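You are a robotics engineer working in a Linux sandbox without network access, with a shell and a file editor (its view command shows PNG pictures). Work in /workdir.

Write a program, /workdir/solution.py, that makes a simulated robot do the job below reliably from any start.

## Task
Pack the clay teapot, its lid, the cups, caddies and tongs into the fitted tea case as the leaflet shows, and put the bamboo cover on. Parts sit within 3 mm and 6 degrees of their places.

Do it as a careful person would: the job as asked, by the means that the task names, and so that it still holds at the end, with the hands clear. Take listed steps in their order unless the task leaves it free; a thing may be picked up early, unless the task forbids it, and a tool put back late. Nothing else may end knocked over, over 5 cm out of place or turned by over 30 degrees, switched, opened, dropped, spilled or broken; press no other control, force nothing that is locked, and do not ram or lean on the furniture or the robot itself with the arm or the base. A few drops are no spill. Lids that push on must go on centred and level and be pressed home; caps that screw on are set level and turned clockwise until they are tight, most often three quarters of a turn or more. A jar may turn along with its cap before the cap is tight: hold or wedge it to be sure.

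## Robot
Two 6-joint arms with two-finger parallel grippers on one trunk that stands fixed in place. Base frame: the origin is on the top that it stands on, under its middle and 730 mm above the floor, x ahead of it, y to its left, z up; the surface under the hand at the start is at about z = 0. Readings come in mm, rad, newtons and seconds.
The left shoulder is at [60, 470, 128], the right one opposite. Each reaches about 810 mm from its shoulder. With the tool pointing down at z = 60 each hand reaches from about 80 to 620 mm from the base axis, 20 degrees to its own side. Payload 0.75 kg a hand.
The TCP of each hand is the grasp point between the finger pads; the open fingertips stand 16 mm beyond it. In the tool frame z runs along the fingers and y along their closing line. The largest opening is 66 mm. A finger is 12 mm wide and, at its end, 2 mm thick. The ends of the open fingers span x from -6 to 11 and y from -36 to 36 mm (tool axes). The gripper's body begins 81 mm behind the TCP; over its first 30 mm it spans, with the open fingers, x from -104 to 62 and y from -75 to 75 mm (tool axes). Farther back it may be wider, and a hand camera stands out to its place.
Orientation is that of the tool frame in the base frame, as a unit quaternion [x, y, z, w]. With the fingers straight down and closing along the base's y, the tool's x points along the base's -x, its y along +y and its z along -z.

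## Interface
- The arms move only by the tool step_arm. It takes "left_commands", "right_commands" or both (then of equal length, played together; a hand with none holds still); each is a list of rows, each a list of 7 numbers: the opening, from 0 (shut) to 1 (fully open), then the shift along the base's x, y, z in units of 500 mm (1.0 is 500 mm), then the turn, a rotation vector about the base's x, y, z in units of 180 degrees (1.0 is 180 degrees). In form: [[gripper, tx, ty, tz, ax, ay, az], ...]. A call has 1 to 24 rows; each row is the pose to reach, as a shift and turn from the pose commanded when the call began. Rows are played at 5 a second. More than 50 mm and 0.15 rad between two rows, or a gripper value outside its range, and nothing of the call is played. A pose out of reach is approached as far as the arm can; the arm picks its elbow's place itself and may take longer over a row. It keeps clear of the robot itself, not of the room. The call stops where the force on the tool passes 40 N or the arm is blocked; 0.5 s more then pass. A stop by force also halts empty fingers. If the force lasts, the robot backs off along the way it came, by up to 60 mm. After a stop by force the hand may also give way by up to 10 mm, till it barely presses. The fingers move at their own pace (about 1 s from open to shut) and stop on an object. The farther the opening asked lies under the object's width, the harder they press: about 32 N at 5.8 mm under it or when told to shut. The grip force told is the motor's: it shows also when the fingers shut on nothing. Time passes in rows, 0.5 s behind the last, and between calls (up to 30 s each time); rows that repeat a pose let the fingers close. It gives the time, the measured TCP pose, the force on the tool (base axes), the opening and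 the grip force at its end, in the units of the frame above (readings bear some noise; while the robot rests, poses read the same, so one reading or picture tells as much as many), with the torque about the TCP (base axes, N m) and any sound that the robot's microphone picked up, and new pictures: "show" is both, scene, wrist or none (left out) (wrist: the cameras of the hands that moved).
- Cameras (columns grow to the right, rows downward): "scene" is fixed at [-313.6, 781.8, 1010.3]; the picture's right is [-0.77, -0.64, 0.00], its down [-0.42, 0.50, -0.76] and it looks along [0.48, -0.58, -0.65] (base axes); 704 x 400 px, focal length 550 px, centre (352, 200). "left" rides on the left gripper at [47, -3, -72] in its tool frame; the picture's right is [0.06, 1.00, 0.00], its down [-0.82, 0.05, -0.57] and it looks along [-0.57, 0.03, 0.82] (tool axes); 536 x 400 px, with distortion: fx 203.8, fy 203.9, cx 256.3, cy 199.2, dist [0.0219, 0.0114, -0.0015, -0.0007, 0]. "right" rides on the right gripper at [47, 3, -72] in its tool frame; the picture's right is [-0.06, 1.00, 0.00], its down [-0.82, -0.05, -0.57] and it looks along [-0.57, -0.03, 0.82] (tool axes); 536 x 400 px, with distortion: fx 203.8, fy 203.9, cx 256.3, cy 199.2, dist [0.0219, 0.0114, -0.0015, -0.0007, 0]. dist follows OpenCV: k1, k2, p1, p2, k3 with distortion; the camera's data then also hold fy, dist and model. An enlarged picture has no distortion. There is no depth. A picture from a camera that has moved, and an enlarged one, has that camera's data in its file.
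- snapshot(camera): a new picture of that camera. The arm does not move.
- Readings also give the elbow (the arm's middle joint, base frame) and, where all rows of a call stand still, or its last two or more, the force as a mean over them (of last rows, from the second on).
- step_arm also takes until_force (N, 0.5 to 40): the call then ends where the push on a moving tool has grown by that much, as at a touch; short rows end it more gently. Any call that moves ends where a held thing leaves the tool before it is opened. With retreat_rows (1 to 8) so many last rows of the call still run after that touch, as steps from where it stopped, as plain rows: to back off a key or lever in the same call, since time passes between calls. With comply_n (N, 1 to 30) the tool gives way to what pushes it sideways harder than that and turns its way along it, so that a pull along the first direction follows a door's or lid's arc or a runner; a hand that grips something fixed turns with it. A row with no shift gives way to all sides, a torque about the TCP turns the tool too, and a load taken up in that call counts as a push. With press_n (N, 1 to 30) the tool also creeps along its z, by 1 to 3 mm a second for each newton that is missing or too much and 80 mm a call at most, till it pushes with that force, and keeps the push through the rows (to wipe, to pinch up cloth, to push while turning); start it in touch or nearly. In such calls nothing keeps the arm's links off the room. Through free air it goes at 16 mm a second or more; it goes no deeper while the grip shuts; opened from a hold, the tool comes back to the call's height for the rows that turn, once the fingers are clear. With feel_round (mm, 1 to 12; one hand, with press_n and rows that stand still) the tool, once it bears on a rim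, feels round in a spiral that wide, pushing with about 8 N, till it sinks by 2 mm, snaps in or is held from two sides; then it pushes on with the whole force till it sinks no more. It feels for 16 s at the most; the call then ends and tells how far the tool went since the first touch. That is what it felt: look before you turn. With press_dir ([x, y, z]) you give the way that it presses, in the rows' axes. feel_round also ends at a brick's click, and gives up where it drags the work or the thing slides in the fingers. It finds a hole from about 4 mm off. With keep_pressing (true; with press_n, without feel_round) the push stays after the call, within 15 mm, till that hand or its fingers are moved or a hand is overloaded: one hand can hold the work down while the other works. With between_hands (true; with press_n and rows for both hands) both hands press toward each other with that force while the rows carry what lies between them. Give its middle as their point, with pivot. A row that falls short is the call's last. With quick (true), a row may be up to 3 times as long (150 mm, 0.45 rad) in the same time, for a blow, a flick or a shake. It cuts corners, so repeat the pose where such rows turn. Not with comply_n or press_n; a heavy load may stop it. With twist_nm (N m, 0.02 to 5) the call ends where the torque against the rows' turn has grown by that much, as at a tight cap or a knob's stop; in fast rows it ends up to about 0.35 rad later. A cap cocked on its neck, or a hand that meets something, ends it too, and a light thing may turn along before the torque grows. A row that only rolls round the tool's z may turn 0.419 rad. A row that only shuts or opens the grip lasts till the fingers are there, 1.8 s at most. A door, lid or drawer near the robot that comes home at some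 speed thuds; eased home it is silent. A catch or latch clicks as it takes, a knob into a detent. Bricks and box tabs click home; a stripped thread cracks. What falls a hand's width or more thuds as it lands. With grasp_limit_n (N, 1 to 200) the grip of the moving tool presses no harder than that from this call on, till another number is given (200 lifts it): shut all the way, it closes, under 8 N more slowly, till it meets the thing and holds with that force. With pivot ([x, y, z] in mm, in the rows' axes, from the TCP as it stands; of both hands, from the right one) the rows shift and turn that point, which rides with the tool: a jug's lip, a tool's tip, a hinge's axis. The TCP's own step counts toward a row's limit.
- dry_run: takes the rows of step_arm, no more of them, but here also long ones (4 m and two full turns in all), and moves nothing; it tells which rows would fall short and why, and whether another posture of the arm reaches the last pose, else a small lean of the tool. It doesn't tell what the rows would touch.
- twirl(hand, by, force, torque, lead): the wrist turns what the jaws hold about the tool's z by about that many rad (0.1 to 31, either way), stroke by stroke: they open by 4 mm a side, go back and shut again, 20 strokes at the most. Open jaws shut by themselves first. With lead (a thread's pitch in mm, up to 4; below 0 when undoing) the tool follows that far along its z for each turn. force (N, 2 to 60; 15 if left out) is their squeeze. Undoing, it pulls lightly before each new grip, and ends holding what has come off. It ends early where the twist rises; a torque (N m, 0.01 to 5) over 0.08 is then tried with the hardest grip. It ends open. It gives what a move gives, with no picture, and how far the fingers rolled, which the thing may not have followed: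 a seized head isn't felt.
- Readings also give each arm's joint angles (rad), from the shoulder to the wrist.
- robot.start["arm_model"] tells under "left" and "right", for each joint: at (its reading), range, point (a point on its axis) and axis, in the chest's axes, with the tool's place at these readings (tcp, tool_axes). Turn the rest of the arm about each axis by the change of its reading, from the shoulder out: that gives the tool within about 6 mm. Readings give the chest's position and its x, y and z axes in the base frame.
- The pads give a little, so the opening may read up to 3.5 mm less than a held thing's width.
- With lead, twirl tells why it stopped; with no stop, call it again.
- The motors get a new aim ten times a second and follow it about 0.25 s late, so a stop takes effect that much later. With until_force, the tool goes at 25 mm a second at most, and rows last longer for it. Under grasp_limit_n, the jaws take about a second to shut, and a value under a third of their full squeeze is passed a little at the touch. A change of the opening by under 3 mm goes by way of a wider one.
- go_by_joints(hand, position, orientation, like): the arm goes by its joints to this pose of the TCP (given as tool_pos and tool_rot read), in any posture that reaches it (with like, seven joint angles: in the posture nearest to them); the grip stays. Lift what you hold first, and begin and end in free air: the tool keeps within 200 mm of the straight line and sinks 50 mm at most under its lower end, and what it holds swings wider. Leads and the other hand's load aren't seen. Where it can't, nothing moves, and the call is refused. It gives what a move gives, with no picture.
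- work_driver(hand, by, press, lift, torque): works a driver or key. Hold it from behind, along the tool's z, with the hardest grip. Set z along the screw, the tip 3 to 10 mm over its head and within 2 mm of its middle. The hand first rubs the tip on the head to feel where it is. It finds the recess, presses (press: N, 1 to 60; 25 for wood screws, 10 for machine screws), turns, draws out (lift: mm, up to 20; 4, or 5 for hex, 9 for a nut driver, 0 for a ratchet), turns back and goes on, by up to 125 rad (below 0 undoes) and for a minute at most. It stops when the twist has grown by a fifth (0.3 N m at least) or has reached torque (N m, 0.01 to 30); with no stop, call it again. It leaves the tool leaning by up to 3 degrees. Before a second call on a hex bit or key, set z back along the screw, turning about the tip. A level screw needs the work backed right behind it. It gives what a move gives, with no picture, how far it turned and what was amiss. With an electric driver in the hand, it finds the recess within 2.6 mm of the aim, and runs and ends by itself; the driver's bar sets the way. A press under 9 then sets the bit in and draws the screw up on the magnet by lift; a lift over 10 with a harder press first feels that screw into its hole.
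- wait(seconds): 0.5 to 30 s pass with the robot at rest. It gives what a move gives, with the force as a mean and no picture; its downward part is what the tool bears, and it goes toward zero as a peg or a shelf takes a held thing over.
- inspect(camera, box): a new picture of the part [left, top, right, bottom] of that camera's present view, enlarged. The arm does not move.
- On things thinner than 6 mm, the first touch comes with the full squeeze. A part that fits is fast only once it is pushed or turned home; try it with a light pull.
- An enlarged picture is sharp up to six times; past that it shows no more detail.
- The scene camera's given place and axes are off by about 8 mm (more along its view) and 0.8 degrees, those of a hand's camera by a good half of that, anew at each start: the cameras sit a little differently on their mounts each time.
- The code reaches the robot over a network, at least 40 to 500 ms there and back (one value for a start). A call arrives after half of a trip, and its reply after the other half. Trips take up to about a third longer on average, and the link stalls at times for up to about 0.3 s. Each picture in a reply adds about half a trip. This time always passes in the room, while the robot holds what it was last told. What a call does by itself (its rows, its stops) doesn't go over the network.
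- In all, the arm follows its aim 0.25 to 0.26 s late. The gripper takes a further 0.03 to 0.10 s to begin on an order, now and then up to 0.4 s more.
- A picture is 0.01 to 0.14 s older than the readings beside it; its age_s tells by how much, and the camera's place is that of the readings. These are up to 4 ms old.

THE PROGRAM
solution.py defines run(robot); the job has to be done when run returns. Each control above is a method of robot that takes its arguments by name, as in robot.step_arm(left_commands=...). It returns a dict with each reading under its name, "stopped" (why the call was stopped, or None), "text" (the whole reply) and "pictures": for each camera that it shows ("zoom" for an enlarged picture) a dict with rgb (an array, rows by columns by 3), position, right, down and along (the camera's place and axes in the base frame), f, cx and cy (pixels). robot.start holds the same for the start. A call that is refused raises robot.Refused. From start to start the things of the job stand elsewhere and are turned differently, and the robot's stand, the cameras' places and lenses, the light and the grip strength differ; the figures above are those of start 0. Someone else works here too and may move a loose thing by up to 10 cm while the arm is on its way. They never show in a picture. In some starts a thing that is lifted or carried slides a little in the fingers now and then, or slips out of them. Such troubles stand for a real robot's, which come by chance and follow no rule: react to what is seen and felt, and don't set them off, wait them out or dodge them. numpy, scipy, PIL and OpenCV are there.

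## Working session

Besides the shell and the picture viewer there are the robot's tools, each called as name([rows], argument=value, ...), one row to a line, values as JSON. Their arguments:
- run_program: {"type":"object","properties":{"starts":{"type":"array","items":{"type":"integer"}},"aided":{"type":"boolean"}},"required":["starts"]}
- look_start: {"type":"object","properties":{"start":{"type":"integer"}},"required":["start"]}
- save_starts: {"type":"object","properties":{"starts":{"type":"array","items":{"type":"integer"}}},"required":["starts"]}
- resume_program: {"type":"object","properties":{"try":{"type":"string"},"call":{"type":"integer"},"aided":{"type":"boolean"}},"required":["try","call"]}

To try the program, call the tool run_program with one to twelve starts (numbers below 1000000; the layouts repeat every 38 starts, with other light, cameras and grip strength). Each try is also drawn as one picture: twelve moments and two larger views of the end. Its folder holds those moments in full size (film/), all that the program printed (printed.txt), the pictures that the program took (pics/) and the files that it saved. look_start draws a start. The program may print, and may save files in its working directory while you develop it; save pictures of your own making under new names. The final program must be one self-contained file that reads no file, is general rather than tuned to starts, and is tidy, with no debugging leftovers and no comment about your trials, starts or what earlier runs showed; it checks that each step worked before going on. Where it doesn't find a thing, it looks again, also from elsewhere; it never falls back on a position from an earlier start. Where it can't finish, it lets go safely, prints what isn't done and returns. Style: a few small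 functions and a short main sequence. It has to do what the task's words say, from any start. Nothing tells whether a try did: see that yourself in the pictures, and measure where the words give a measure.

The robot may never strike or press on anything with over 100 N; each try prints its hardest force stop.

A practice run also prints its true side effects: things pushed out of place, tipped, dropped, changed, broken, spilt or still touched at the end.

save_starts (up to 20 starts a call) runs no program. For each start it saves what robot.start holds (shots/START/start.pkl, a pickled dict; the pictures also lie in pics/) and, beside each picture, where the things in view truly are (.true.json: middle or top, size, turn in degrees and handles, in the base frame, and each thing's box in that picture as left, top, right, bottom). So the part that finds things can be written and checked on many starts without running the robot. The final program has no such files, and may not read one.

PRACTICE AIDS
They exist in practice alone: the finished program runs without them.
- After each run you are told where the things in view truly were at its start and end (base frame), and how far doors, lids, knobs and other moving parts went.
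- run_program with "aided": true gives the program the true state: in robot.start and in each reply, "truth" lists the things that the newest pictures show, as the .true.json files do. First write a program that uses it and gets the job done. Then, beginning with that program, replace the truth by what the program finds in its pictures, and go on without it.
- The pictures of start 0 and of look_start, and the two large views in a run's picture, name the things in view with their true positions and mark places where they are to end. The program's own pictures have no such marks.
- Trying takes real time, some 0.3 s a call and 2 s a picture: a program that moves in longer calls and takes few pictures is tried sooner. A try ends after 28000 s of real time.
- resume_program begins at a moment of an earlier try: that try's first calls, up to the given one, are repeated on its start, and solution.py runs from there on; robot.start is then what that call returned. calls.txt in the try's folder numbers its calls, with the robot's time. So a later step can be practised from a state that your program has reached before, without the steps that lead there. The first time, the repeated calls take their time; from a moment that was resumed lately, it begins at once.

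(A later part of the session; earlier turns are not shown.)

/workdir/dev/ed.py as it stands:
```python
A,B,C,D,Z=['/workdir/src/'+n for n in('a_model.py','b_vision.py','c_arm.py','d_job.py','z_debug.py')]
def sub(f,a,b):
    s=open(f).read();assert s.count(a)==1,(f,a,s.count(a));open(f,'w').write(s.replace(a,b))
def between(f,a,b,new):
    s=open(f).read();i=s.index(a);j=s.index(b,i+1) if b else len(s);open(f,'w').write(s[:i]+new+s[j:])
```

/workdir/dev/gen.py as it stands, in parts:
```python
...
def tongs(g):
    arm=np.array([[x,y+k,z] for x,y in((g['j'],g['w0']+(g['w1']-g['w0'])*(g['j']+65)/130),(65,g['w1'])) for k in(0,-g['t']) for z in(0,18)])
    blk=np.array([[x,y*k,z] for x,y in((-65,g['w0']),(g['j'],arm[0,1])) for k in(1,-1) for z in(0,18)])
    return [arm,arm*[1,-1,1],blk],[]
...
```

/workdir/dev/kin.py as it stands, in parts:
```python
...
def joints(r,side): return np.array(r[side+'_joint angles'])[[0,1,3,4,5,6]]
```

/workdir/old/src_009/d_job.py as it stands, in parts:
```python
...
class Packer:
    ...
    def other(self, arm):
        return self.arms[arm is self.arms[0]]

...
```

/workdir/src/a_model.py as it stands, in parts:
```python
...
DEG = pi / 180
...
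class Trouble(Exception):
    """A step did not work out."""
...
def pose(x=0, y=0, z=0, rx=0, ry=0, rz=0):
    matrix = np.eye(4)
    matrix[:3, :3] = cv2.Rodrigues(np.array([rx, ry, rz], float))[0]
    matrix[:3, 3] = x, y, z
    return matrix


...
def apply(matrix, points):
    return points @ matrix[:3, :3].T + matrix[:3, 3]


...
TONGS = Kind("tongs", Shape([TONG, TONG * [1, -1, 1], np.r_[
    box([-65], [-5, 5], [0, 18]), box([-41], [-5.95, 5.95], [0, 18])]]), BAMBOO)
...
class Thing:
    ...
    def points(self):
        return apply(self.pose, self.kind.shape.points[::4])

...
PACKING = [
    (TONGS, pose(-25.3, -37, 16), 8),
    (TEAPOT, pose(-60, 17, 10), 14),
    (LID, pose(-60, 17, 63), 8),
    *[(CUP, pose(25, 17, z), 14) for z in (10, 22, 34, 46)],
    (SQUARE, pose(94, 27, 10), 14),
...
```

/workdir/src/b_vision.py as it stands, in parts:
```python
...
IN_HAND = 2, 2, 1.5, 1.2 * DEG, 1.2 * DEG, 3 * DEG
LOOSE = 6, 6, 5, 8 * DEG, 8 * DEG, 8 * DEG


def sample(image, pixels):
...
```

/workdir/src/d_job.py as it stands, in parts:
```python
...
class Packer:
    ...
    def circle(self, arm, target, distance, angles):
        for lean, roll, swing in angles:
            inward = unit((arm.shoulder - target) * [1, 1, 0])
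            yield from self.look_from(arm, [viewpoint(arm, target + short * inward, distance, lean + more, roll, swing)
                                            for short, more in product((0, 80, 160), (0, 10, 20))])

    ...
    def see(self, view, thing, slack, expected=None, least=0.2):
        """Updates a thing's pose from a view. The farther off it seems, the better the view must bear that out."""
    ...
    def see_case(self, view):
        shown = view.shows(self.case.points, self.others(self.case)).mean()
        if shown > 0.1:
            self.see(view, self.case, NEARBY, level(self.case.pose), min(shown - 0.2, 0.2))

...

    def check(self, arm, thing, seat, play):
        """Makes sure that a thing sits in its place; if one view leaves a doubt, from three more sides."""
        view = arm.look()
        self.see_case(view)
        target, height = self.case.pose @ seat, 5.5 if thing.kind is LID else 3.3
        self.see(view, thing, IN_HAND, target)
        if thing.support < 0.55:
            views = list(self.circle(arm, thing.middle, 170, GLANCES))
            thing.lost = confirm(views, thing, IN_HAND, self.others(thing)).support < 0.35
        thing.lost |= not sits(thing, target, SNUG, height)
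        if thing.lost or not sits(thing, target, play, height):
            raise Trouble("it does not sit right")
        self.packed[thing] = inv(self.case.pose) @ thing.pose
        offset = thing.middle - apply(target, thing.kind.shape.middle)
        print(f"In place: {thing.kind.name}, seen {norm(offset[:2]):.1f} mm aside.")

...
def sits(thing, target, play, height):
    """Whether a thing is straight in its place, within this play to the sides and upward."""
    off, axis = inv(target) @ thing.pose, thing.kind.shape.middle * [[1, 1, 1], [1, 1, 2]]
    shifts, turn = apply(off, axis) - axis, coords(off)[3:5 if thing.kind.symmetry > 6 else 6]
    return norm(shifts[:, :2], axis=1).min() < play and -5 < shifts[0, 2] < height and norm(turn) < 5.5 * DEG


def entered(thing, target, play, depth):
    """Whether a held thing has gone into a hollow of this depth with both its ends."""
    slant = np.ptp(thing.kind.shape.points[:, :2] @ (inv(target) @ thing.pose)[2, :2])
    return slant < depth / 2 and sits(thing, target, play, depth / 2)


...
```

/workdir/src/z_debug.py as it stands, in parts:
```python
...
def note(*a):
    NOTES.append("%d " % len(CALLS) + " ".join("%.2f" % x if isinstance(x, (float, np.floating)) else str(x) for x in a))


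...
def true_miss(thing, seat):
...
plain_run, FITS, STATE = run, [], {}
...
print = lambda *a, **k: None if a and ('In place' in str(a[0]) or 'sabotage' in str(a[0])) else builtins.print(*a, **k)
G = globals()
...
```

View /workdir/dev/a.png

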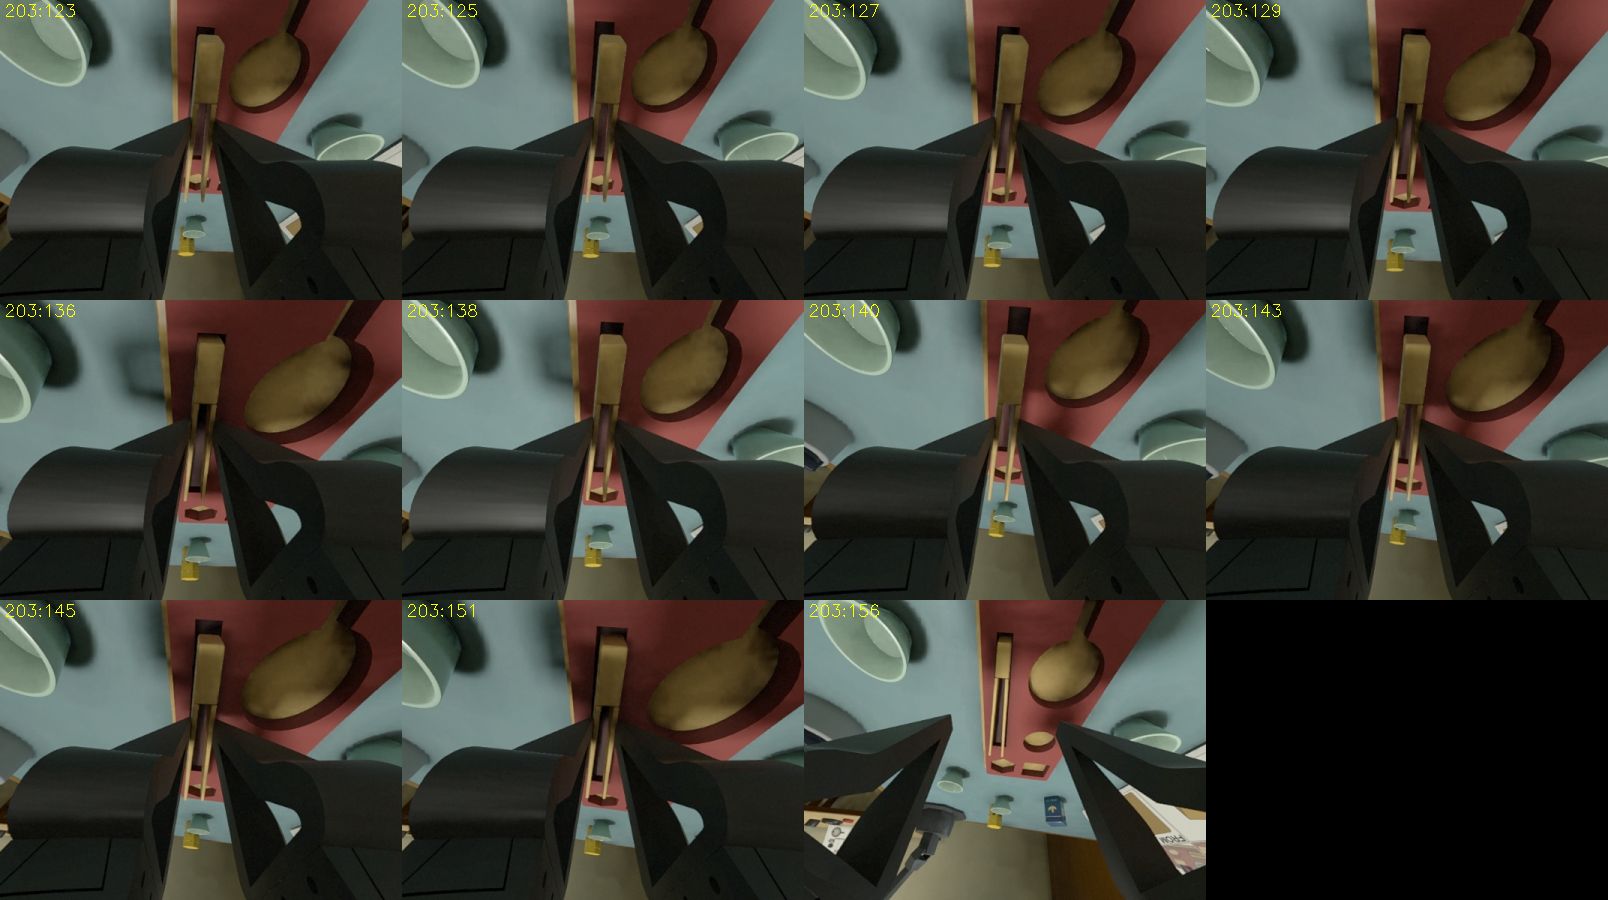

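```bash
cd /workdir; md5sum solution.py; cat src/a_model.py src/b_vision.py src/c_arm.py src/d_job.py | md5sum; cp -r src old/src_final2; cat dev/t68.py; cat dev/t70.py; sed -n 100,158p runs/036_start203/calls.txt | cut -c1-110
```

```text
3e63a9ea07a1eb922e8980d3fe9429c8  solution.py
3e63a9ea07a1eb922e8980d3fe9429c8  -
from pv import *
np.set_printoptions(precision=1,suppress=True,linewidth=200)
s=int(sys.argv[1]);p,W=rebuild('036',s,int(sys.argv[3]));V=W[:26];setup(p,V)
seat=PACKING[0][1];c6=lambda m:coords(m)*[1,1,1,57.3,57.3,57.3]
for v in W[int(sys.argv[2]):]:
    O=[Thing(k,p.case.pose@q) for k,q,_ in PACKING[1:3]] if v is not W[int(sys.argv[2])] else []
    c=measure(v,Thing(CASE,p.case.pose),NEARBY,O);t=Thing(TONGS,c.pose@seat);sh=v.shows(t.points,O).mean()
    if sh<0.7 or c.support<0.3:continue
    a=measure(v,t,IN_HAND,O);b=measure(v,t,LOOSE,O)
    print(v.i,'eye',(inv(t.pose)@v.camera)[:3,3].round(),'%.2f %.2f'%(sh,c.support),'| %.2f'%a.support,c6(inv(t.pose)@a.pose),'| %.2f'%b.support,c6(inv(t.pose)@b.pose))
from pv import *
np.set_printoptions(precision=1,suppress=True,linewidth=200)
c6=lambda m:coords(m)*[1,1,1,57.3,57.3,57.3]
def go(a):
    s,n,turn=a;out=[str(s)]
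    p,W=rebuild('036',s,29+n);V=W[:26];setup(p,V);seat=PACKING[0][1]
    t=search(V,TONGS,p.things)
    for v in W[26:29]:t=measure(v,t,ON_TABLE)
    tool=lambda v:v.arm.true_pose(v.joints)
    g=min((GRIPS[TONGS].grasp(u,l) for u in(0,180) for l in range(-40,41,10)),key=lambda g:apart(t.pose@g,tool(W[28]))[1]);hold=inv(g)
    for v in W[29:]:
        a=measure(v,Thing(TONGS,tool(v)@hold),IN_HAND);b=measure(v,a,LOOSE);hold=inv(tool(v))@a.pose
        p.case.pose=measure(v,Thing(CASE,level(p.case.pose)),NEARBY,[a]).pose;T=inv(p.case.pose@seat)
        out.append('%s %.2f miss %s hold %s | %.2f miss %s hold %s'%(v.i,a.support,c6(T@a.pose),c6(g@hold)[[0,2,4]],b.support,c6(T@b.pose),c6(g@inv(tool(v))@b.pose)[[0,2,4]]))
    return '\n'.join(out)
import multiprocessing as mp
print(*mp.Pool(2).map(go,[(203,10,0),(200,15,0),(208,15,0)]),sep='\n')
100 179.2 s dry_run
101 181.4 s step_arm
102 181.5 s snapshot
103 183.4 s step_arm
104 183.5 s snapshot
105 185.4 s step_arm
106 185.5 s snapshot
107 187.2 s step_arm
108 187.3 s snapshot
109 188.9 s step_arm
110 190.1 s step_arm
111 191.1 s step_arm
112 192.2 s step_arm
113 193.2 s step_arm
114 193.3 s snapshot
115 195.1 s step_arm
116 195.2 s snapshot
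117 197.0 s step_arm
118 197.1 s snapshot
119 199.2 s step_arm
120 199.3 s snapshot
121 201.1 s step_arm
122 201.2 s snapshot
123 203.0 s step_arm
124 204.0 s step_arm
125 205.0 s step_arm
126 206.0 s step_arm
127 207.1 s step_arm
128 207.2 s snapshot
129 209.0 s step_arm
130 210.8 s step_arm
131 212.4 s step_arm
132 212.6 s snapshot
133 213.6 s dry_run
134 213.7 s dry_run
135 218.2 s step_arm
136 218.3 s snapshot
137 219.5 s step_arm
138 219.6 s snapshot
139 221.4 s step_arm
140 221.5 s snapshot
141 223.3 s step_arm
142 224.7 s step_arm
143 226.1 s step_arm
144 226.7 s dry_run
145 230.7 s step_arm
146 230.8 s snapshot
147 232.8 s step_arm
148 232.8 s snapshot
149 235.0 s step_arm
150 235.1 s snapshot
151 237.0 s step_arm
152 237.1 s snapshot
153 239.2 s step_arm
154 240.3 s step_arm
155 241.3 s step_arm
156 242.3 s step_arm
157 243.3 s step_arm
158 244.3 s step_arm
```

```bash
cd /workdir; cat > dev/e80.py <<'EOF'
from ed import *
sub(B,'''LOOSE = 6, 6, 5, 8 * DEG, 8 * DEG, 8 * DEG
''','''LOOSE = 6, 6, 5, 8 * DEG, 8 * DEG, 8 * DEG
ROCKING = 1, 1, 5, 4 * DEG, 4 * DEG, DEG / 2
''')
sub(D,'''    def check(self, arm, thing, seat, play):
''','''    def rides(self, arm, tongs):
        """Whether an end of the tongs rides on the foam, which shows only from across their slot."""
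        place = inv(self.case.pose) @ tongs.pose
        x, y, _ = apply(inv(tongs.pose), arm.shoulder)
        for view in self.circle(arm, tongs.middle, 130, [(35, 0, np.arctan(x / y) / DEG)]):
            self.see_case(view)
            self.see(view, tongs, ROCKING, self.case.pose @ place)
        return slant(tongs, self.case.pose) > 4

    def check(self, arm, thing, seat, play):
''')
sub(D,'''        if thing.lost or not sits(thing, target, play, height):
            raise Trouble("it does not sit right")
        self.packed[thing] = inv(self.case.pose) @ thing.pose
        offset = thing.middle - apply(target, thing.kind.shape.middle)
''','''        if thing.lost or not sits(thing, target, play, height) or (thing.kind is TONGS and self.rides(arm, thing)):
            raise Trouble("it does not sit right")
        self.packed[thing] = inv(self.case.pose) @ thing.pose
        offset = thing.middle - apply(self.case.pose @ seat, thing.kind.shape.middle)
''')
sub(D,'''def entered(thing, target, play, depth):
    """Whether a held thing has gone into a hollow of this depth with both its ends."""
    slant = np.ptp(thing.kind.shape.points[:, :2] @ (inv(target) @ thing.pose)[2, :2])
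    return slant < depth / 2 and sits(thing, target, play, depth / 2)
''','''def slant(thing, base):
    """How much higher one end of a thing is than the other."""
    return np.ptp(thing.kind.shape.points[:, :2] @ (inv(base) @ thing.pose)[2, :2])


def entered(thing, target, play, depth):
    """Whether a held thing has gone into a hollow of this depth with both its ends."""
    return slant(thing, target) < depth / 2 and sits(thing, target, play, depth / 2)
''')
EOF
(cd dev && python e80.py)
cat > src/z_tongs.py <<'EOF'


# ---------------------------------------------------------------- development only: tongs set down wrongly on purpose
del PACKING[1:]
WRONG = []
good_insert, good_entered, good_rides = Packer.insert, entered, Packer.rides


def wrong_insert(p, arm, seat, depth, play):
    if "order" not in STATE:
        STATE["order"] = [3.0, -3.0] if int(abs(arm.joints[0]) * 1e5) % 3 else [-3.0, 2.2]
    shift = STATE["order"].pop(0) if STATE["order"] else 0
    note("WRONG", shift)
    G["entered"] = (lambda *a: True) if shift else good_entered
    good_insert(p, arm, seat @ pose(shift), depth, play)


def told_rides(p, arm, tongs):
    result = good_rides(p, arm, tongs)
    note("RIDES", result, slant(tongs, p.case.pose), true_miss(tongs, STATE["seat"]))
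    print("rides", result, round(slant(tongs, p.case.pose), 1), true_miss(tongs, STATE["seat"]))
    return result


Packer.insert, Packer.rides = wrong_insert, told_rides
EOF
cat src/a_model.py src/b_vision.py src/c_arm.py src/d_job.py src/z_debug.py src/z_tongs.py > solution.py; python -c "import solution"
```

```text
(no output)
```

run_program(starts=[203,200,208,197,205,195], aided=true)

```text
start 203: the program ran to its end; ended at 294 s after 195 calls; force stops 0; side effects: none; picture: runs/052_start203/film.png
truly, at the start (base frame, mm): fitted tea case middle [315.0, 50.0, 12.0], turned -90.0 degrees; bamboo tongs middle [140.0, -9.0, 9.0], turned -125.0 degrees; clay teapot middle [65.0, 287.0, 30.0], turned 170.0 degrees; clay lid middle [259.0, 260.0, 13.0], turned -112.0 degrees; celadon cup middle [173.0, 127.0, 19.0], turned 43.0 degrees; celadon cup middle [298.0, -243.0, 19.0], turned 6.0 degrees; celadon cup middle [184.0, -126.0, 19.0], turned 118.0 degrees; celadon cup middle [440.0, 45.0, 19.0], turned -105.0 degrees; square caddy middle [427.0, -205.0, 31.0], turned 125.0 degrees; six-sided caddy middle [283.0, -318.0, 31.0], turned 14.0 degrees; bamboo cover middle [565.0, 340.0, 56.0], turned -123.0 degrees; leaflet middle [624.0, -48.0, 133.0], turned -92.0 degrees
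truly, at the end (base frame, mm): fitted tea case middle [315.0, 50.0, 12.0], turned -90.0 degrees; bamboo tongs middle [278.0, 75.0, 25.0], turned -90.0 degrees; clay teapot middle [65.0, 287.0, 30.0], turned 170.0 degrees; clay lid middle [259.0, 260.0, 13.0], turned -112.0 degrees; celadon cup middle [173.0, 127.0, 19.0], turned 43.0 degrees; celadon cup middle [298.0, -243.0, 19.0], turned 6.0 degrees; celadon cup middle [184.0, -126.0, 19.0], turned 118.0 degrees; celadon cup middle [440.0, 45.0, 19.0], turned -105.0 degrees; square caddy middle [427.0, -205.0, 31.0], turned 125.0 degrees; six-sided caddy middle [283.0, -318.0, 31.0], turned 14.0 degrees; bamboo cover middle [565.0, 340.0, 56.0], turned -123.0 degrees
rides True 7.8 TRUE(3.3 0.0 4.0 tilt 4)
Setback with the tongs: it does not sit right.
rides True 8.3 TRUE(-3.7 0.0 4.0 tilt 4)
Setback with the tongs: it does not sit right.
rides False 0.4 TRUE(0.3 0.0 0.0 tilt 0)
195 calls 585 s 124 cpu 2 troubles

start 200: the program ran to its end; ended at 891 s after 374 calls; force stops 0; side effects: none; picture: runs/052_start200/film.png
truly, at the start (base frame, mm): fitted tea case middle [315.0, 0.0, 12.0], turned -90.0 degrees; bamboo tongs middle [462.0, 97.0, 9.0], turned -146.0 degrees; clay teapot middle [97.0, 207.0, 30.0], turned 83.0 degrees; clay lid middle [535.0, 253.0, 13.0], turned 177.0 degrees; celadon cup middle [164.0, -170.0, 19.0], turned 138.0 degrees; celadon cup middle [213.0, -357.0, 19.0], turned -143.0 degrees; celadon cup middle [163.0, 75.0, 19.0], turned 126.0 degrees; celadon cup middle [450.0, -174.0, 19.0], turned -25.0 degrees; square caddy middle [357.0, -189.0, 31.0], turned -28.0 degrees; six-sided caddy middle [384.0, -380.0, 31.0], turned -34.0 degrees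; bamboo cover middle [469.0, 395.0, 56.0], turned -14.0 degrees; leaflet middle [630.0, -191.0, 133.0], turned -89.0 degrees
truly, at the end (base frame, mm): fitted tea case middle [331.0, 0.0, 12.0], turned -95.0 degrees; bamboo tongs middle [294.0, 20.0, 29.0], turned -95.0 degrees; clay teapot middle [97.0, 207.0, 30.0], turned 83.0 degrees; clay lid middle [535.0, 253.0, 13.0], turned 177.0 degrees; celadon cup middle [164.0, -170.0, 19.0], turned 138.0 degrees; celadon cup middle [213.0, -357.0, 19.0], turned -143.0 degrees; celadon cup middle [163.0, 75.0, 19.0], turned 126.0 degrees; celadon cup middle [450.0, -174.0, 19.0], turned -25.0 degrees; square caddy middle [357.0, -189.0, 31.0], turned -28.0 degrees; six-sided caddy middle [384.0, -380.0, 31.0], turned -34.0 degrees; bamboo cover middle [469.0, 395.0, 56.0], turned -14.0 degrees
rides True 8.5 TRUE(8.3 0.0 4.0 tilt 4)
Setback with the tongs: it does not sit right.
Setback with the tongs: the fingers do not hold it.
Setback with the tongs: no tongs in the expected place.
Setback with the tongs: there is no free way.
Setback with the tongs: there is no free way.
Setback with the tongs: there is no free way.
Setback with the tongs: there is no free way.
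Setback with the tongs: there is no free way.
Setback with the tongs: there is no free way.
Setback with the tongs: there is no free way.
GAVE UP tongs
Stopped, as the tongs cannot be packed. Not in place: tongs.
374 calls 1567 s 670 cpu 20 troubles

start 208: the program ran to its end; ended at 308 s after 215 calls; force stops 0; side effects: none; picture: runs/052_start208/film.png
truly, at the start (base frame, mm): fitted tea case middle [328.0, -35.0, 12.0], turned -86.0 degrees; bamboo tongs middle [476.0, -158.0, 9.0], turned 66.0 degrees; clay teapot middle [175.0, 128.0, 30.0], turned 155.0 degrees; clay lid middle [344.0, 179.0, 13.0], turned -174.0 degrees; celadon cup middle [170.0, -183.0, 19.0], turned 34.0 degrees; celadon cup middle [385.0, -227.0, 19.0], turned 148.0 degrees; celadon cup middle [191.0, -82.0, 19.0], turned -31.0 degrees; celadon cup middle [256.0, -283.0, 19.0], turned 83.0 degrees; square caddy middle [449.0, -349.0, 31.0], turned 134.0 degrees; six-sided caddy middle [199.0, -366.0, 31.0], turned 109.0 degrees; bamboo cover middle [555.0, 289.0, 56.0], turned -88.0 degrees; leaflet middle [634.0, -149.0, 133.0], turned -92.0 degrees
truly, at the end (base frame, mm): fitted tea case middle [328.0, -35.0, 12.0], turned -86.0 degrees; bamboo tongs middle [290.0, -12.0, 25.0], turned -86.0 degrees; clay teapot middle [175.0, 128.0, 30.0], turned 155.0 degrees; clay lid middle [344.0, 179.0, 13.0], turned -174.0 degrees; celadon cup middle [170.0, -183.0, 19.0], turned 34.0 degrees; celadon cup middle [385.0, -227.0, 19.0], turned 148.0 degrees; celadon cup middle [191.0, -82.0, 19.0], turned -31.0 degrees; celadon cup middle [256.0, -283.0, 19.0], turned 83.0 degrees; square caddy middle [449.0, -349.0, 31.0], turned 134.0 degrees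; six-sided caddy middle [199.0, -366.0, 31.0], turned 109.0 degrees; bamboo cover middle [555.0, 289.0, 56.0], turned -88.0 degrees
rides True 8.2 TRUE(0.7 0.6 4.0 tilt 4)
Setback with the tongs: it does not sit right.
rides True 8.4 TRUE(-2.4 -0.2 4.0 tilt 4)
Setback with the tongs: it does not sit right.
rides False 0.2 TRUE(-0.3 0.7 0.0 tilt 0)
215 calls 625 s 131 cpu 2 troubles

start 197: the program ran to its end; ended at 296 s after 197 calls; force stops 0; side effects: none; picture: runs/052_start197/film.png
truly, at the start (base frame, mm): fitted tea case middle [256.0, -33.0, 12.0], turned -86.0 degrees; bamboo tongs middle [398.0, 76.0, 9.0], turned -53.0 degrees; clay teapot middle [185.0, 368.0, 30.0], turned 12.0 degrees; clay lid middle [246.0, 192.0, 13.0], turned -165.0 degrees; celadon cup middle [197.0, -259.0, 19.0], turned 7.0 degrees; celadon cup middle [40.0, -112.0, 19.0], turned -157.0 degrees; celadon cup middle [94.0, -220.0, 19.0], turned -173.0 degrees; celadon cup middle [297.0, -362.0, 19.0], turned -157.0 degrees; square caddy middle [151.0, -366.0, 31.0], turned 74.0 degrees; six-sided caddy middle [331.0, -241.0, 31.0], turned 136.0 degrees; bamboo cover middle [463.0, 371.0, 56.0], turned -110.0 degrees; leaflet middle [566.0, -132.0, 133.0], turned -92.0 degrees
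truly, at the end (base frame, mm): fitted tea case middle [256.0, -33.0, 12.0], turned -86.0 degrees; bamboo tongs middle [218.0, -11.0, 25.0], turned -85.0 degrees; clay teapot middle [185.0, 368.0, 30.0], turned 12.0 degrees; clay lid middle [246.0, 192.0, 13.0], turned -165.0 degrees; celadon cup middle [197.0, -259.0, 19.0], turned 7.0 degrees; celadon cup middle [40.0, -112.0, 19.0], turned -157.0 degrees; celadon cup middle [94.0, -220.0, 19.0], turned -173.0 degrees; celadon cup middle [297.0, -362.0, 19.0], turned -157.0 degrees; square caddy middle [151.0, -366.0, 31.0], turned 74.0 degrees; six-sided caddy middle [331.0, -241.0, 31.0], turned 136.0 degrees; bamboo cover middle [463.0, 371.0, 56.0], turned -110.0 degrees
rides True 7.9 TRUE(-2.4 -0.2 4.0 tilt 4)
Setback with the tongs: it does not sit right.
rides True 8.1 TRUE(1.7 0.6 4.0 tilt 4)
Setback with the tongs: it does not sit right.
rides False 0.5 TRUE(0.7 0.6 0.0 tilt 0)
197 calls 580 s 122 cpu 2 troubles

start 205: the program ran to its end; ended at 1016 s after 492 calls; force stops 0; side effects: none; picture: runs/052_start205/film.png
truly, at the start (base frame, mm): fitted tea case middle [322.0, -51.0, 12.0], turned 90.0 degrees; bamboo tongs middle [352.0, 195.0, 9.0], turned -119.0 degrees; clay teapot middle [213.0, 154.0, 30.0], turned 168.0 degrees; clay lid middle [451.0, -11.0, 13.0], turned -5.0 degrees; celadon cup middle [448.0, -197.0, 19.0], turned 86.0 degrees; celadon cup middle [70.0, -86.0, 19.0], turned 3.0 degrees; celadon cup middle [330.0, -274.0, 19.0], turned -171.0 degrees; celadon cup middle [55.0, -190.0, 19.0], turned 54.0 degrees; square caddy middle [212.0, -27.0, 31.0], turned -21.0 degrees; six-sided caddy middle [452.0, -96.0, 31.0], turned -17.0 degrees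; bamboo cover middle [543.0, 315.0, 56.0], turned -50.0 degrees; leaflet middle [644.0, -198.0, 133.0], turned -89.0 degrees
truly, at the end (base frame, mm): fitted tea case middle [320.0, -51.0, 12.0], turned 89.0 degrees; bamboo tongs middle [356.0, -76.0, 28.0], turned 88.0 degrees; clay teapot middle [213.0, 154.0, 30.0], turned 168.0 degrees; clay lid middle [451.0, -11.0, 13.0], turned -5.0 degrees; celadon cup middle [448.0, -197.0, 19.0], turned 86.0 degrees; celadon cup middle [70.0, -86.0, 19.0], turned 3.0 degrees; celadon cup middle [330.0, -274.0, 19.0], turned -171.0 degrees; celadon cup middle [55.0, -190.0, 19.0], turned 54.0 degrees; square caddy middle [212.0, -27.0, 31.0], turned -21.0 degrees; six-sided caddy middle [452.0, -96.0, 31.0], turned -17.0 degrees; bamboo cover middle [543.0, 315.0, 56.0], turned -50.0 degrees
rides True 8.8 TRUE(4.3 1.0 4.0 tilt 4)
Setback with the tongs: it does not sit right.
Setback with the tongs: it does not sit right.
Setback with the tongs: no hand can reach it.
Setback with the tongs: it does not go in.
GAVE UP tongs
Stopped, as the tongs cannot be found. Not in place: tongs.
492 calls 1768 s 827 cpu 6 troubles

start 195: the program ran to its end; ended at 368 s after 201 calls; force stops 0; side effects: none; picture: runs/052_start195/film.png
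truly, at the start (base frame, mm): fitted tea case middle [315.0, 100.0, 12.0], turned -90.0 degrees; bamboo tongs middle [168.0, 61.0, 9.0], turned -108.0 degrees; clay teapot middle [213.0, 361.0, 30.0], turned 7.0 degrees; clay lid middle [176.0, 253.0, 13.0], turned -164.0 degrees; celadon cup middle [156.0, -56.0, 19.0], turned -66.0 degrees; celadon cup middle [248.0, -251.0, 19.0], turned -64.0 degrees; celadon cup middle [399.0, -286.0, 19.0], turned 119.0 degrees; celadon cup middle [265.0, -136.0, 19.0], turned 166.0 degrees; square caddy middle [449.0, 77.0, 31.0], turned 116.0 degrees; six-sided caddy middle [461.0, -2.0, 31.0], turned -41.0 degrees; bamboo cover middle [525.0, 394.0, 56.0], turned -30.0 degrees; leaflet middle [625.0, -38.0, 133.0], turned -90.0 degrees
truly, at the end (base frame, mm): fitted tea case middle [315.0, 100.0, 12.0], turned -90.0 degrees; bamboo tongs middle [278.0, 125.0, 25.0], turned -90.0 degrees; clay teapot middle [213.0, 361.0, 30.0], turned 7.0 degrees; clay lid middle [176.0, 253.0, 13.0], turned -164.0 degrees; celadon cup middle [156.0, -56.0, 19.0], turned -66.0 degrees; celadon cup middle [248.0, -251.0, 19.0], turned -64.0 degrees; celadon cup middle [399.0, -286.0, 19.0], turned 119.0 degrees; celadon cup middle [265.0, -136.0, 19.0], turned 166.0 degrees; square caddy middle [449.0, 77.0, 31.0], turned 116.0 degrees; six-sided caddy middle [461.0, -2.0, 31.0], turned -41.0 degrees; bamboo cover middle [525.0, 394.0, 56.0], turned -30.0 degrees
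Setback with the tongs: it does not sit right.
rides True 8.8 TRUE(-3.7 1.0 4.0 tilt 4)
Setback with the tongs: it does not sit right.
rides False 0.7 TRUE(0.3 0.0 0.0 tilt 0)
201 calls 679 s 153 cpu 2 troubles
```

```bash
cd /workdir; cp old/solution_final2.py solution.py; ls runs | tail -6
```

```text
052_start195
052_start197
052_start200
052_start203
052_start205
052_start208
```

```bash
cd /workdir; grep -v "misses\|FOUND c\|upright" runs/052_start200/notes.txt | cut -c1-190 | sed -n 8,150p
```

```text
88 PLAN tongs left lean -0.00 [-0.78  0.78  1.03 -0.    1.32 -1.37] [-1.13  0.64  1.23  0.    1.27 -2.7 ]
91  see tongs 0.75 (-3.6 1.6 1.0 | -0.0 0.0 -0.3)
92   glide take 67.56 (-0.5 1.1 0.6 | 0.1 -0.1 -0.1) [4.1, -3.5, 5.1]
93  see tongs 0.70 (0.0 -0.2 0.3 | 0.1 0.1 0.0)
94   glide take 37.84 (-0.2 0.7 1.2 | -0.2 0.4 0.1) [3.8, -3.7, 5.0]
95  see tongs 0.75 (-0.7 0.2 0.1 | 0.3 0.0 -0.0)
96   glide take 27.92 (0.1 1.0 3.7 | -0.4 -0.0 -0.3) [5.2, -6.1, 3.1]
97   shut 16.00
98   glide take 62.28 (0.5 1.0 7.1 | -0.4 -0.0 -0.1) [-1.6, 3.4, -7.9]
98 WRONG 3.00
101  see tongs 0.65 (1.8 -0.8 1.7 | -0.9 -0.6 -1.2) miss (3.0 -1.1 52.8 | -1.0 -0.8 -0.7) TRUE(6.3 -1.0 53.0 tilt 1)
101  see case 0.90 (0.6 0.1 1.7 | 0.1 0.0 0.1)
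102   glide insert 85.04 (0.8 0.3 1.1 | -0.0 0.1 0.3) [3.2, -5.1, 4.4]
103  see tongs 0.68 (-0.0 0.1 0.1 | 0.3 -0.3 0.0) miss (0.8 -0.1 44.0 | 0.3 -0.4 -0.3) TRUE(5.3 0.0 46.0 tilt 1)
103  see case 0.80 (0.2 0.2 1.2 | 0.1 0.2 -0.0)
104   glide insert 65.08 (0.7 0.1 -1.1 | 0.2 0.0 -0.3) [0.5, -4.6, 5.1]
105  see tongs 0.70 (-0.5 -0.1 -0.1 | -0.2 0.1 0.1) miss (0.2 -0.2 26.6 | -0.0 0.1 0.4) TRUE(5.3 0.0 28.0 tilt 1)
105  see case 0.76 (0.0 0.2 1.5 | 0.1 0.1 0.1)
106   glide insert 56.15 (0.6 -0.6 -0.4 | -0.0 -0.1 -0.2) [2.1, -4.9, 4.7]
107  see tongs 0.70 (0.4 -0.0 0.2 | -0.0 0.0 -0.0) miss (1.0 0.6 17.1 | -0.0 0.1 0.1) TRUE(6.3 1.0 19.0 tilt 1)
107  see case 0.74 (0.1 -0.0 1.3 | -0.0 0.1 -0.1)
108   glide insert 51.48 (-0.5 -0.0 1.5 | 0.1 0.1 0.1) [2.2, -5.9, 3.6]
109   glide lower 47.48 (0.6 -0.5 -0.9 | 0.1 0.1 0.0) [-6.6, 16.5, -0.2]
110   glide lower 44.81 (0.3 -0.3 -1.3 | 0.1 0.0 -0.3) [1.6, -4.6, 5.7]
111   glide lower 42.15 (0.1 -0.3 -1.2 | 0.1 -0.0 -0.2) [1.6, -4.0, 6.1]
112   glide lower 39.48 (-0.1 -0.4 -3.0 | 0.1 0.1 -0.2) [4.0, -10.4, 13.7]
113  see tongs 0.75 (0.3 -0.3 -0.6 | -0.0 -3.9 0.9) miss (0.3 0.0 2.4 | 0.1 -4.1 1.1) TRUE(5.3 0.0 4.0 tilt 4)
113  see case 0.72 (-0.3 0.0 1.6 | -0.1 0.2 0.0)
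115   glide release 107.68 (-1.1 -0.9 1.0 | -0.3 -0.1 0.2) [-0.6, 3.3, -7.7]
117  see case 0.71 (-0.1 -0.1 0.9 | 0.0 0.2 -0.0)
117 CHECK tongs 0.70 (-0.4 -0.2 -0.2 | 0.5 -0.5 1.0) miss (-0.4 -0.2 -0.2 | 0.5 -0.5 1.0) TRUE(8.3 0.0 4.0 tilt 4)
120  see case 0.77 (-0.9 0.5 0.3 | -0.2 -0.0 0.3)
120 CHECK tongs 0.56 (-0.3 0.3 3.4 | -1.4 -3.1 0.1) miss (-0.7 0.0 3.2 | -0.9 -3.7 1.1) TRUE(8.3 0.0 4.0 tilt 4)
120 RIDES True 8.54 TRUE(8.3 0.0 4.0 tilt 4)
120 TROUBLE it does not sit right ['lenient_pack', 'pack', 'bring', 'check']
122   glide back_off 185.45 (0.1 0.0 -0.6 | 0.0 0.1 0.0) [0.5, 0.9, -7.3]
124 PLAN tongs left lean -10.00 [-1.03  0.4   1.66 -0.17  0.89  0.61] [-1.06  0.43  1.6  -0.11  0.96  0.56]
127  see tongs 0.85 (2.8 -1.1 -5.7 | 0.2 -3.3 -0.4)
128   glide take 78.04 (-0.6 0.7 -2.4 | -0.2 0.1 0.3) [1.5, -3.3, 5.2]
129  see tongs 0.81 (1.3 0.9 0.2 | 0.2 1.7 0.1)
130   glide take 50.48 (-2.0 1.4 -1.6 | -0.4 -0.4 0.5) [-6.1, 12.1, 0.7]
131  see tongs 0.81 (-1.6 0.1 2.1 | 2.7 0.9 -0.0)
132   glide take 43.13 (0.6 0.6 0.2 | 0.1 -0.1 0.3) [-0.4, 2.9, 6.7]
133 TROUBLE the fingers do not hold it ['bring', 'take', 'set_fingers', 'play']
135   glide back_off 90.31 (-0.5 -0.6 -0.8 | -0.0 -0.3 0.4) [0.1, 1.5, -8.2]
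145 FOUND tongs 0.35 [433. 285.  52.] tilt 34 TRUE [294.  20.  29.] 4
183 FOUND tongs 0.32 [309.  43.  34.] tilt 89 TRUE [294.  20.  29.] 4
194 FOUND tongs 0.33 [473. 312.  28.] tilt 36 TRUE [294.  20.  29.] 4
194 FOUND tongs 0.31 [ -77. -101.   10.] tilt 89 TRUE [294.  20.  29.] 4
205 FOUND tongs 0.27 [ 179. -143.   60.] tilt 35 TRUE [294.  20.  29.] 4
205 FOUND tongs 0.33 [-76. 156.  10.] tilt 89 TRUE [294.  20.  29.] 4
218 FOUND tongs 0.39 [235.  -3.  65.] tilt 30 TRUE [294.  20.  29.] 4
219 PLAN tongs left lean -20.00 [-1.11  0.5   1.34 -0.28  1.29 -0.57] [-1.01  0.36  1.76 -0.27  0.75  0.73]
222  see tongs 0.07 (1.1 -1.5 -0.4 | 2.7 1.2 -0.2)
222 TROUBLE no tongs in the expected place ['pack', 'bring', 'take', 'see']
233 FOUND tongs 0.38 [310.  28.  34.] tilt 89 TRUE [294.  20.  29.] 4
274 FOUND tongs 0.35 [296.  43.  33.] tilt 0 TRUE [294.  20.  29.] 4
285 FOUND tongs 0.32 [ -25. -300.   37.] tilt 30 TRUE [294.  20.  29.] 4
285 FOUND tongs 0.36 [283.  26.  25.] tilt 0 TRUE [294.  20.  29.] 4
295 FOUND tongs 0.34 [285.  25.  25.] tilt 0 TRUE [294.  20.  29.] 4
295 FOUND tongs 0.30 [-107. -399.   34.] tilt 89
297 TROUBLE there is no free way ['circle', 'look_from', 'travel', 'route']
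297 TROUBLE there is no free way ['circle', 'look_from', 'travel', 'route']
298 REPLY dry_run None ["right hand would fall short: row 15, 16, 17, 18 (row 15: the arm would meet the robot's body; short by 5.0 mm and 0.087 rad; another posture of the arm reaches the l
299 REPLY dry_run None ["right hand would fall short: row 15, 16, 17, 18 (row 15: the arm would meet the robot's body; short by 5.0 mm and 0.087 rad; another posture of the arm reaches the l
303 TROUBLE there is no free way ['circle', 'look_from', 'travel', 'route']
303 TROUBLE there is no free way ['circle', 'look_from', 'travel', 'route']
303 TROUBLE there is no free way ['circle', 'look_from', 'travel', 'route']
303 TROUBLE there is no free way ['circle', 'look_from', 'travel', 'route']
303 TROUBLE there is no free way ['circle', 'look_from', 'travel', 'route']
303 TROUBLE there is no free way ['circle', 'look_from', 'travel', 'route']
304 REPLY dry_run None ["right hand would fall short: row 4, 5, 6, 7, 8, 9, 10, 11, 12, 13, 14, 15, 16, 17, 18, 19, 20, 21, 22 (row 4: the arm would meet the robot's body; short by 2.0 mm an
305 REPLY dry_run None ["right hand would fall short: row 4, 5, 6, 7, 8, 9, 10, 11, 12, 13, 14, 15, 16, 17, 18, 19, 20, 21, 22 (row 4: the arm would meet the robot's body; short by 2.0 mm an
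306 REPLY dry_run None ["right hand would fall short: row 13 (row 13: the arm would meet the robot's body; short by 4.0 mm and 0.0 rad; no clear posture reaches the last pose from here; it d
306 TROUBLE there is no free way ['circle', 'look_from', 'travel', 'route']
306 FOUND tongs 0.40 [ -56. -219.   63.] tilt 109 TRUE [294.  20.  29.] 4
306 PLAN tongs
307 REPLY dry_run None ['right hand would fall short: row 3, 4, 5, 6, 7, 8, 9, 10, 11, 12, 13, 14, 15, 16, 17, 18, 19, 20, 21, 22 (row 3: joint 1 at its end (1 is at the shoulder); short by 
308 REPLY dry_run None ['right hand would fall short: row 3, 4, 5, 6, 7, 8, 9, 10, 11, 12, 13, 14, 15, 16, 17, 18, 19, 20, 21, 22 (row 3: joint 1 at its end (1 is at the shoulder); short by 
309 REPLY dry_run None ['right hand would fall short: row 3, 4, 5, 6, 7, 8, 9, 10, 11, 12, 13, 14, 15, 16, 17, 18, 19, 20, 21 (row 3: joint 1 at its end (1 is at the shoulder); short by 8.0 
310 REPLY dry_run None ['right hand would fall short: row 3, 4, 5, 6, 7, 8, 9, 10, 11, 12, 13, 14, 15, 16, 17, 18, 19, 20, 21 (row 3: joint 1 at its end (1 is at the shoulder); short by 7.0 
311 REPLY dry_run None ["right hand would fall short: row 2, 3, 4, 5, 6, 7, 8, 9, 10, 11, 12, 13, 14, 15, 16, 17, 18, 19, 20, 21 (row 2: the arm would meet the robot's body; short by 12.0 mm
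312 REPLY dry_run None ['right hand would fall short: row 4, 5, 6, 7, 8, 9, 10, 11, 12, 13, 14, 15, 16, 17, 18, 19, 20, 21 (row 4: joint 1 at its end (1 is at the shoulder); short by 9.0 mm 
313 REPLY dry_run None ['right hand would fall short: row 3, 4, 5, 6, 7, 8, 9, 10, 11, 12, 13, 14, 15, 16, 17, 18, 19, 20 (row 3: joint 1 at its end (1 is at the shoulder); short by 6.0 mm a
314 REPLY dry_run None ['right hand would fall short: row 3, 4, 5, 6, 7, 8, 9, 10, 11, 12, 13, 14, 15, 16, 17, 18, 19, 20 (row 3: joint 1 at its end (1 is at the shoulder); short by 8.0 mm a
315 REPLY dry_run None ['right hand would fall short: row 4, 5, 6, 7, 8, 9, 10, 11, 12, 13, 14, 15, 16, 17, 18, 19, 20, 21 (row 4: joint 1 at its end (1 is at the shoulder); short by 9.0 mm 
315 TROUBLE there is no free way ['stage', 'take', 'travel', 'route']
315 PLAN tongs
316 REPLY dry_run None ['right hand would fall short: row 3, 4, 5, 6, 7, 8, 9, 10, 11, 12, 13, 14, 15, 16, 17, 18, 19, 20, 21, 22 (row 3: joint 1 at its end (1 is at the shoulder); short by 
317 REPLY dry_run None ["right hand would fall short: row 2, 3, 4, 5, 6, 7, 8, 9, 10, 11, 12, 13, 14, 15, 16, 17, 18, 19, 20, 21 (row 2: the arm would meet the robot's body; short by 12.0 mm
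318 REPLY dry_run None ['right hand would fall short: row 3, 4, 5, 6, 7, 8, 9, 10, 11, 12, 13, 14, 15, 16, 17, 18, 19, 20, 21, 22 (row 3: joint 1 at its end (1 is at the shoulder); short by 
319 REPLY dry_run None ['right hand would fall short: row 3, 4, 5, 6, 7, 8, 9, 10, 11, 12, 13, 14, 15, 16, 17, 18, 19, 20, 21 (row 3: joint 1 at its end (1 is at the shoulder); short by 8.0 
320 REPLY dry_run None ['right hand would fall short: row 3, 4, 5, 6, 7, 8, 9, 10, 11, 12, 13, 14, 15, 16, 17, 18, 19, 20, 21 (row 3: joint 1 at its end (1 is at the shoulder); short by 7.0 
321 REPLY dry_run None ['right hand would fall short: row 4, 5, 6, 7, 8, 9, 10, 11, 12, 13, 14, 15, 16, 17, 18, 19, 20, 21 (row 4: joint 1 at its end (1 is at the shoulder); short by 9.0 mm 
322 REPLY dry_run None ['right hand would fall short: row 4, 5, 6, 7, 8, 9, 10, 11, 12, 13, 14, 15, 16, 17, 18, 19, 20, 21 (row 4: joint 1 at its end (1 is at the shoulder); short by 9.0 mm 
323 REPLY dry_run None ['right hand would fall short: row 4, 5, 6, 7, 8, 9, 10, 11, 12, 13, 14, 15, 16, 17, 18, 19, 20, 21 (row 4: joint 1 at its end (1 is at the shoulder); short by 11.0 mm
324 REPLY dry_run None ['right hand would fall short: row 4, 5, 6, 7, 8, 9, 10, 11, 12, 13, 14, 15, 16, 17, 18, 19, 20, 21 (row 4: joint 1 at its end (1 is at the shoulder); short by 10.0 mm
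324 TROUBLE there is no free way ['stage', 'take', 'travel', 'route']
324 PLAN tongs
325 REPLY dry_run None ["right hand would fall short: row 2, 3, 4, 5, 6, 7, 8, 9, 10, 11, 12, 13, 14, 15, 16, 17, 18, 19, 20, 21 (row 2: the arm would meet the robot's body; short by 12.0 mm
326 REPLY dry_run None ['right hand would fall short: row 3, 4, 5, 6, 7, 8, 9, 10, 11, 12, 13, 14, 15, 16, 17, 18, 19, 20, 21, 22 (row 3: joint 1 at its end (1 is at the shoulder); short by 
327 REPLY dry_run None ['right hand would fall short: row 4, 5, 6, 7, 8, 9, 10, 11, 12, 13, 14, 15, 16, 17, 18, 19, 20, 21 (row 4: joint 1 at its end (1 is at the shoulder); short by 9.0 mm 
328 REPLY dry_run None ['right hand would fall short: row 3, 4, 5, 6, 7, 8, 9, 10, 11, 12, 13, 14, 15, 16, 17, 18, 19, 20, 21, 22 (row 3: joint 1 at its end (1 is at the shoulder); short by 
329 REPLY dry_run None ['right hand would fall short: row 4, 5, 6, 7, 8, 9, 10, 11, 12, 13, 14, 15, 16, 17, 18, 19, 20, 21 (row 4: joint 1 at its end (1 is at the shoulder); short by 9.0 mm 
330 REPLY dry_run None ['right hand would fall short: row 3, 4, 5, 6, 7, 8, 9, 10, 11, 12, 13, 14, 15, 16, 17, 18, 19, 20, 21 (row 3: joint 1 at its end (1 is at the shoulder); short by 8.0 
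331 REPLY dry_run None ['right hand would fall short: row 4, 5, 6, 7, 8, 9, 10, 11, 12, 13, 14, 15, 16, 17, 18, 19, 20, 21 (row 4: joint 1 at its end (1 is at the shoulder); short by 11.0 mm
332 REPLY dry_run None ['right hand would fall short: row 4, 5, 6, 7, 8, 9, 10, 11, 12, 13, 14, 15, 16, 17, 18, 19, 20, 21 (row 4: joint 1 at its end (1 is at the shoulder); short by 10.0 mm
333 REPLY dry_run None ['right hand would fall short: row 3, 4, 5, 6, 7, 8, 9, 10, 11, 12, 13, 14, 15, 16, 17, 18, 19, 20, 21 (row 3: joint 1 at its end (1 is at the shoulder); short by 7.0 
333 TROUBLE there is no free way ['stage', 'take', 'travel', 'route']
333 PLAN tongs
334 REPLY dry_run None ["right hand would fall short: row 2, 3, 4, 5, 6, 7, 8, 9, 10, 11, 12, 13, 14, 15, 16, 17, 18, 19, 20, 21 (row 2: the arm would meet the robot's body; short by 12.0 mm
335 REPLY dry_run None ['right hand would fall short: row 4, 5, 6, 7, 8, 9, 10, 11, 12, 13, 14, 15, 16, 17, 18, 19, 20, 21 (row 4: joint 1 at its end (1 is at the shoulder); short by 9.0 mm 
336 REPLY dry_run None ['right hand would fall short: row 4, 5, 6, 7, 8, 9, 10, 11, 12, 13, 14, 15, 16, 17, 18, 19, 20, 21 (row 4: joint 1 at its end (1 is at the shoulder); short by 9.0 mm 
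337 REPLY dry_run None ['right hand would fall short: row 4, 5, 6, 7, 8, 9, 10, 11, 12, 13, 14, 15, 16, 17, 18, 19, 20, 21 (row 4: joint 1 at its end (1 is at the shoulder); short by 11.0 mm
338 REPLY dry_run None ['right hand would fall short: row 4, 5, 6, 7, 8, 9, 10, 11, 12, 13, 14, 15, 16, 17, 18, 19, 20, 21 (row 4: joint 1 at its end (1 is at the shoulder); short by 10.0 mm
339 REPLY dry_run None ['right hand would fall short: row 3, 4, 5, 6, 7, 8, 9, 10, 11, 12, 13, 14, 15, 16, 17, 18, 19, 20, 21, 22 (row 3: joint 1 at its end (1 is at the shoulder); short by 
340 REPLY dry_run None ['right hand would fall short: row 3, 4, 5, 6, 7, 8, 9, 10, 11, 12, 13, 14, 15, 16, 17, 18, 19 (row 3: joint 1 at its end (1 is at the shoulder); short by 8.0 mm and 0
341 REPLY dry_run None ['right hand would fall short: row 3, 4, 5, 6, 7, 8, 9, 10, 11, 12, 13, 14, 15, 16, 17, 18, 19, 20, 21, 22 (row 3: joint 1 at its end (1 is at the shoulder); short by 
342 REPLY dry_run None ['right hand would fall short: row 4, 5, 6, 7, 8, 9, 10, 11, 12, 13, 14, 15, 16, 17, 18, 19, 20, 21 (row 4: joint 1 at its end (1 is at the shoulder); short by 9.0 mm 
342 TROUBLE there is no free way ['stage', 'take', 'travel', 'route']
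342 PLAN tongs
343 REPLY dry_run None ["right hand would fall short: row 2, 3, 4, 5, 6, 7, 8, 9, 10, 11, 12, 13, 14, 15, 16, 17, 18, 19, 20, 21 (row 2: the arm would meet the robot's body; short by 12.0 mm
344 REPLY dry_run None ['right hand would fall short: row 4, 5, 6, 7, 8, 9, 10, 11, 12, 13, 14, 15, 16, 17, 18, 19, 20, 21 (row 4: joint 1 at its end (1 is at the shoulder); short by 9.0 mm 
345 REPLY dry_run None ['right hand would fall short: row 4, 5, 6, 7, 8, 9, 10, 11, 12, 13, 14, 15, 16, 17, 18, 19, 20, 21 (row 4: joint 1 at its end (1 is at the shoulder); short by 9.0 mm 
346 REPLY dry_run None ['right hand would fall short: row 4, 5, 6, 7, 8, 9, 10, 11, 12, 13, 14, 15, 16, 17, 18, 19, 20, 21 (row 4: joint 1 at its end (1 is at the shoulder); short by 11.0 mm
347 REPLY dry_run None ['right hand would fall short: row 4, 5, 6, 7, 8, 9, 10, 11, 12, 13, 14, 15, 16, 17, 18, 19, 20, 21 (row 4: joint 1 at its end (1 is at the shoulder); short by 10.0 mm
348 REPLY dry_run None ['right hand would fall short: row 3, 4, 5, 6, 7, 8, 9, 10, 11, 12, 13, 14, 15, 16, 17, 18, 19, 20, 21, 22 (row 3: joint 1 at its end (1 is at the shoulder); short by 
349 REPLY dry_run None ['right hand would fall short: row 3, 4, 5, 6, 7, 8, 9, 10, 11, 12, 13, 14, 15, 16, 17, 18, 19, 20, 21, 22 (row 3: joint 1 at its end (1 is at the shoulder); short by 
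350 REPLY dry_run None ['right hand would fall short: row 4, 5, 6, 7, 8, 9, 10, 11, 12, 13, 14, 15, 16, 17, 18, 19, 20, 21 (row 4: joint 1 at its end (1 is at the shoulder); short by 9.0 mm 
351 REPLY dry_run None ['right hand would fall short: row 5, 6, 7, 8, 9, 10, 11, 12, 13, 14, 15, 16, 17, 18, 19, 20, 21, 22 (row 5: joint 1 at its end (1 is at the shoulder); short by 10.0 m
351 TROUBLE there is no free way ['stage', 'take', 'travel', 'route']
351 PLAN tongs
352 REPLY dry_run None ["right hand would fall short: row 2, 3, 4, 5, 6, 7, 8, 9, 10, 11, 12, 13, 14, 15, 16, 17, 18, 19, 20, 21 (row 2: the arm would meet the robot's body; short by 12.0 mm
353 REPLY dry_run None ['right hand would fall short: row 4, 5, 6, 7, 8, 9, 10, 11, 12, 13, 14, 15, 16, 17, 18, 19, 20, 21 (row 4: joint 1 at its end (1 is at the shoulder); short by 9.0 mm 
354 REPLY dry_run None ['right hand would fall short: row 4, 5, 6, 7, 8, 9, 10, 11, 12, 13, 14, 15, 16, 17, 18, 19, 20, 21 (row 4: joint 1 at its end (1 is at the shoulder); short by 10.0 mm
355 REPLY dry_run None ['right hand would fall short: row 3, 4, 5, 6, 7, 8, 9, 10, 11, 12, 13, 14, 15, 16, 17, 18, 19, 20, 21, 22 (row 3: joint 1 at its end (1 is at the shoulder); short by 
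356 REPLY dry_run None ['right hand would fall short: row 4, 5, 6, 7, 8, 9, 10, 11, 12, 13, 14, 15, 16, 17, 18, 19, 20, 21 (row 4: joint 1 at its end (1 is at the shoulder); short by 9.0 mm 
357 REPLY dry_run None ['right hand would fall short: row 3, 4, 5, 6, 7, 8, 9, 10, 11, 12, 13, 14, 15, 16, 17, 18, 19, 20, 21, 22 (row 3: joint 1 at its end (1 is at the shoulder); short by 
358 REPLY dry_run None ['right hand would fall short: row 5, 6, 7, 8, 9, 10, 11, 12, 13, 14, 15, 16, 17, 18, 19, 20, 21, 22 (row 5: joint 1 at its end (1 is at the shoulder); short by 10.0 m
359 REPLY dry_run None ['right hand would fall short: row 4, 5, 6, 7, 8, 9, 10, 11, 12, 13, 14, 15, 16, 17, 18, 19, 20, 21 (row 4: joint 1 at its end (1 is at the shoulder); short by 12.0 mm
360 REPLY dry_run None ['right hand would fall short: row 3, 4, 5, 6, 7, 8, 9, 10, 11, 12, 13, 14, 15, 16, 17, 18, 19, 20, 21 (row 3: joint 1 at its end (1 is at the shoulder); short by 8.0 
360 TROUBLE there is no free way ['stage', 'take', 'travel', 'route']
360 PLAN tongs
```

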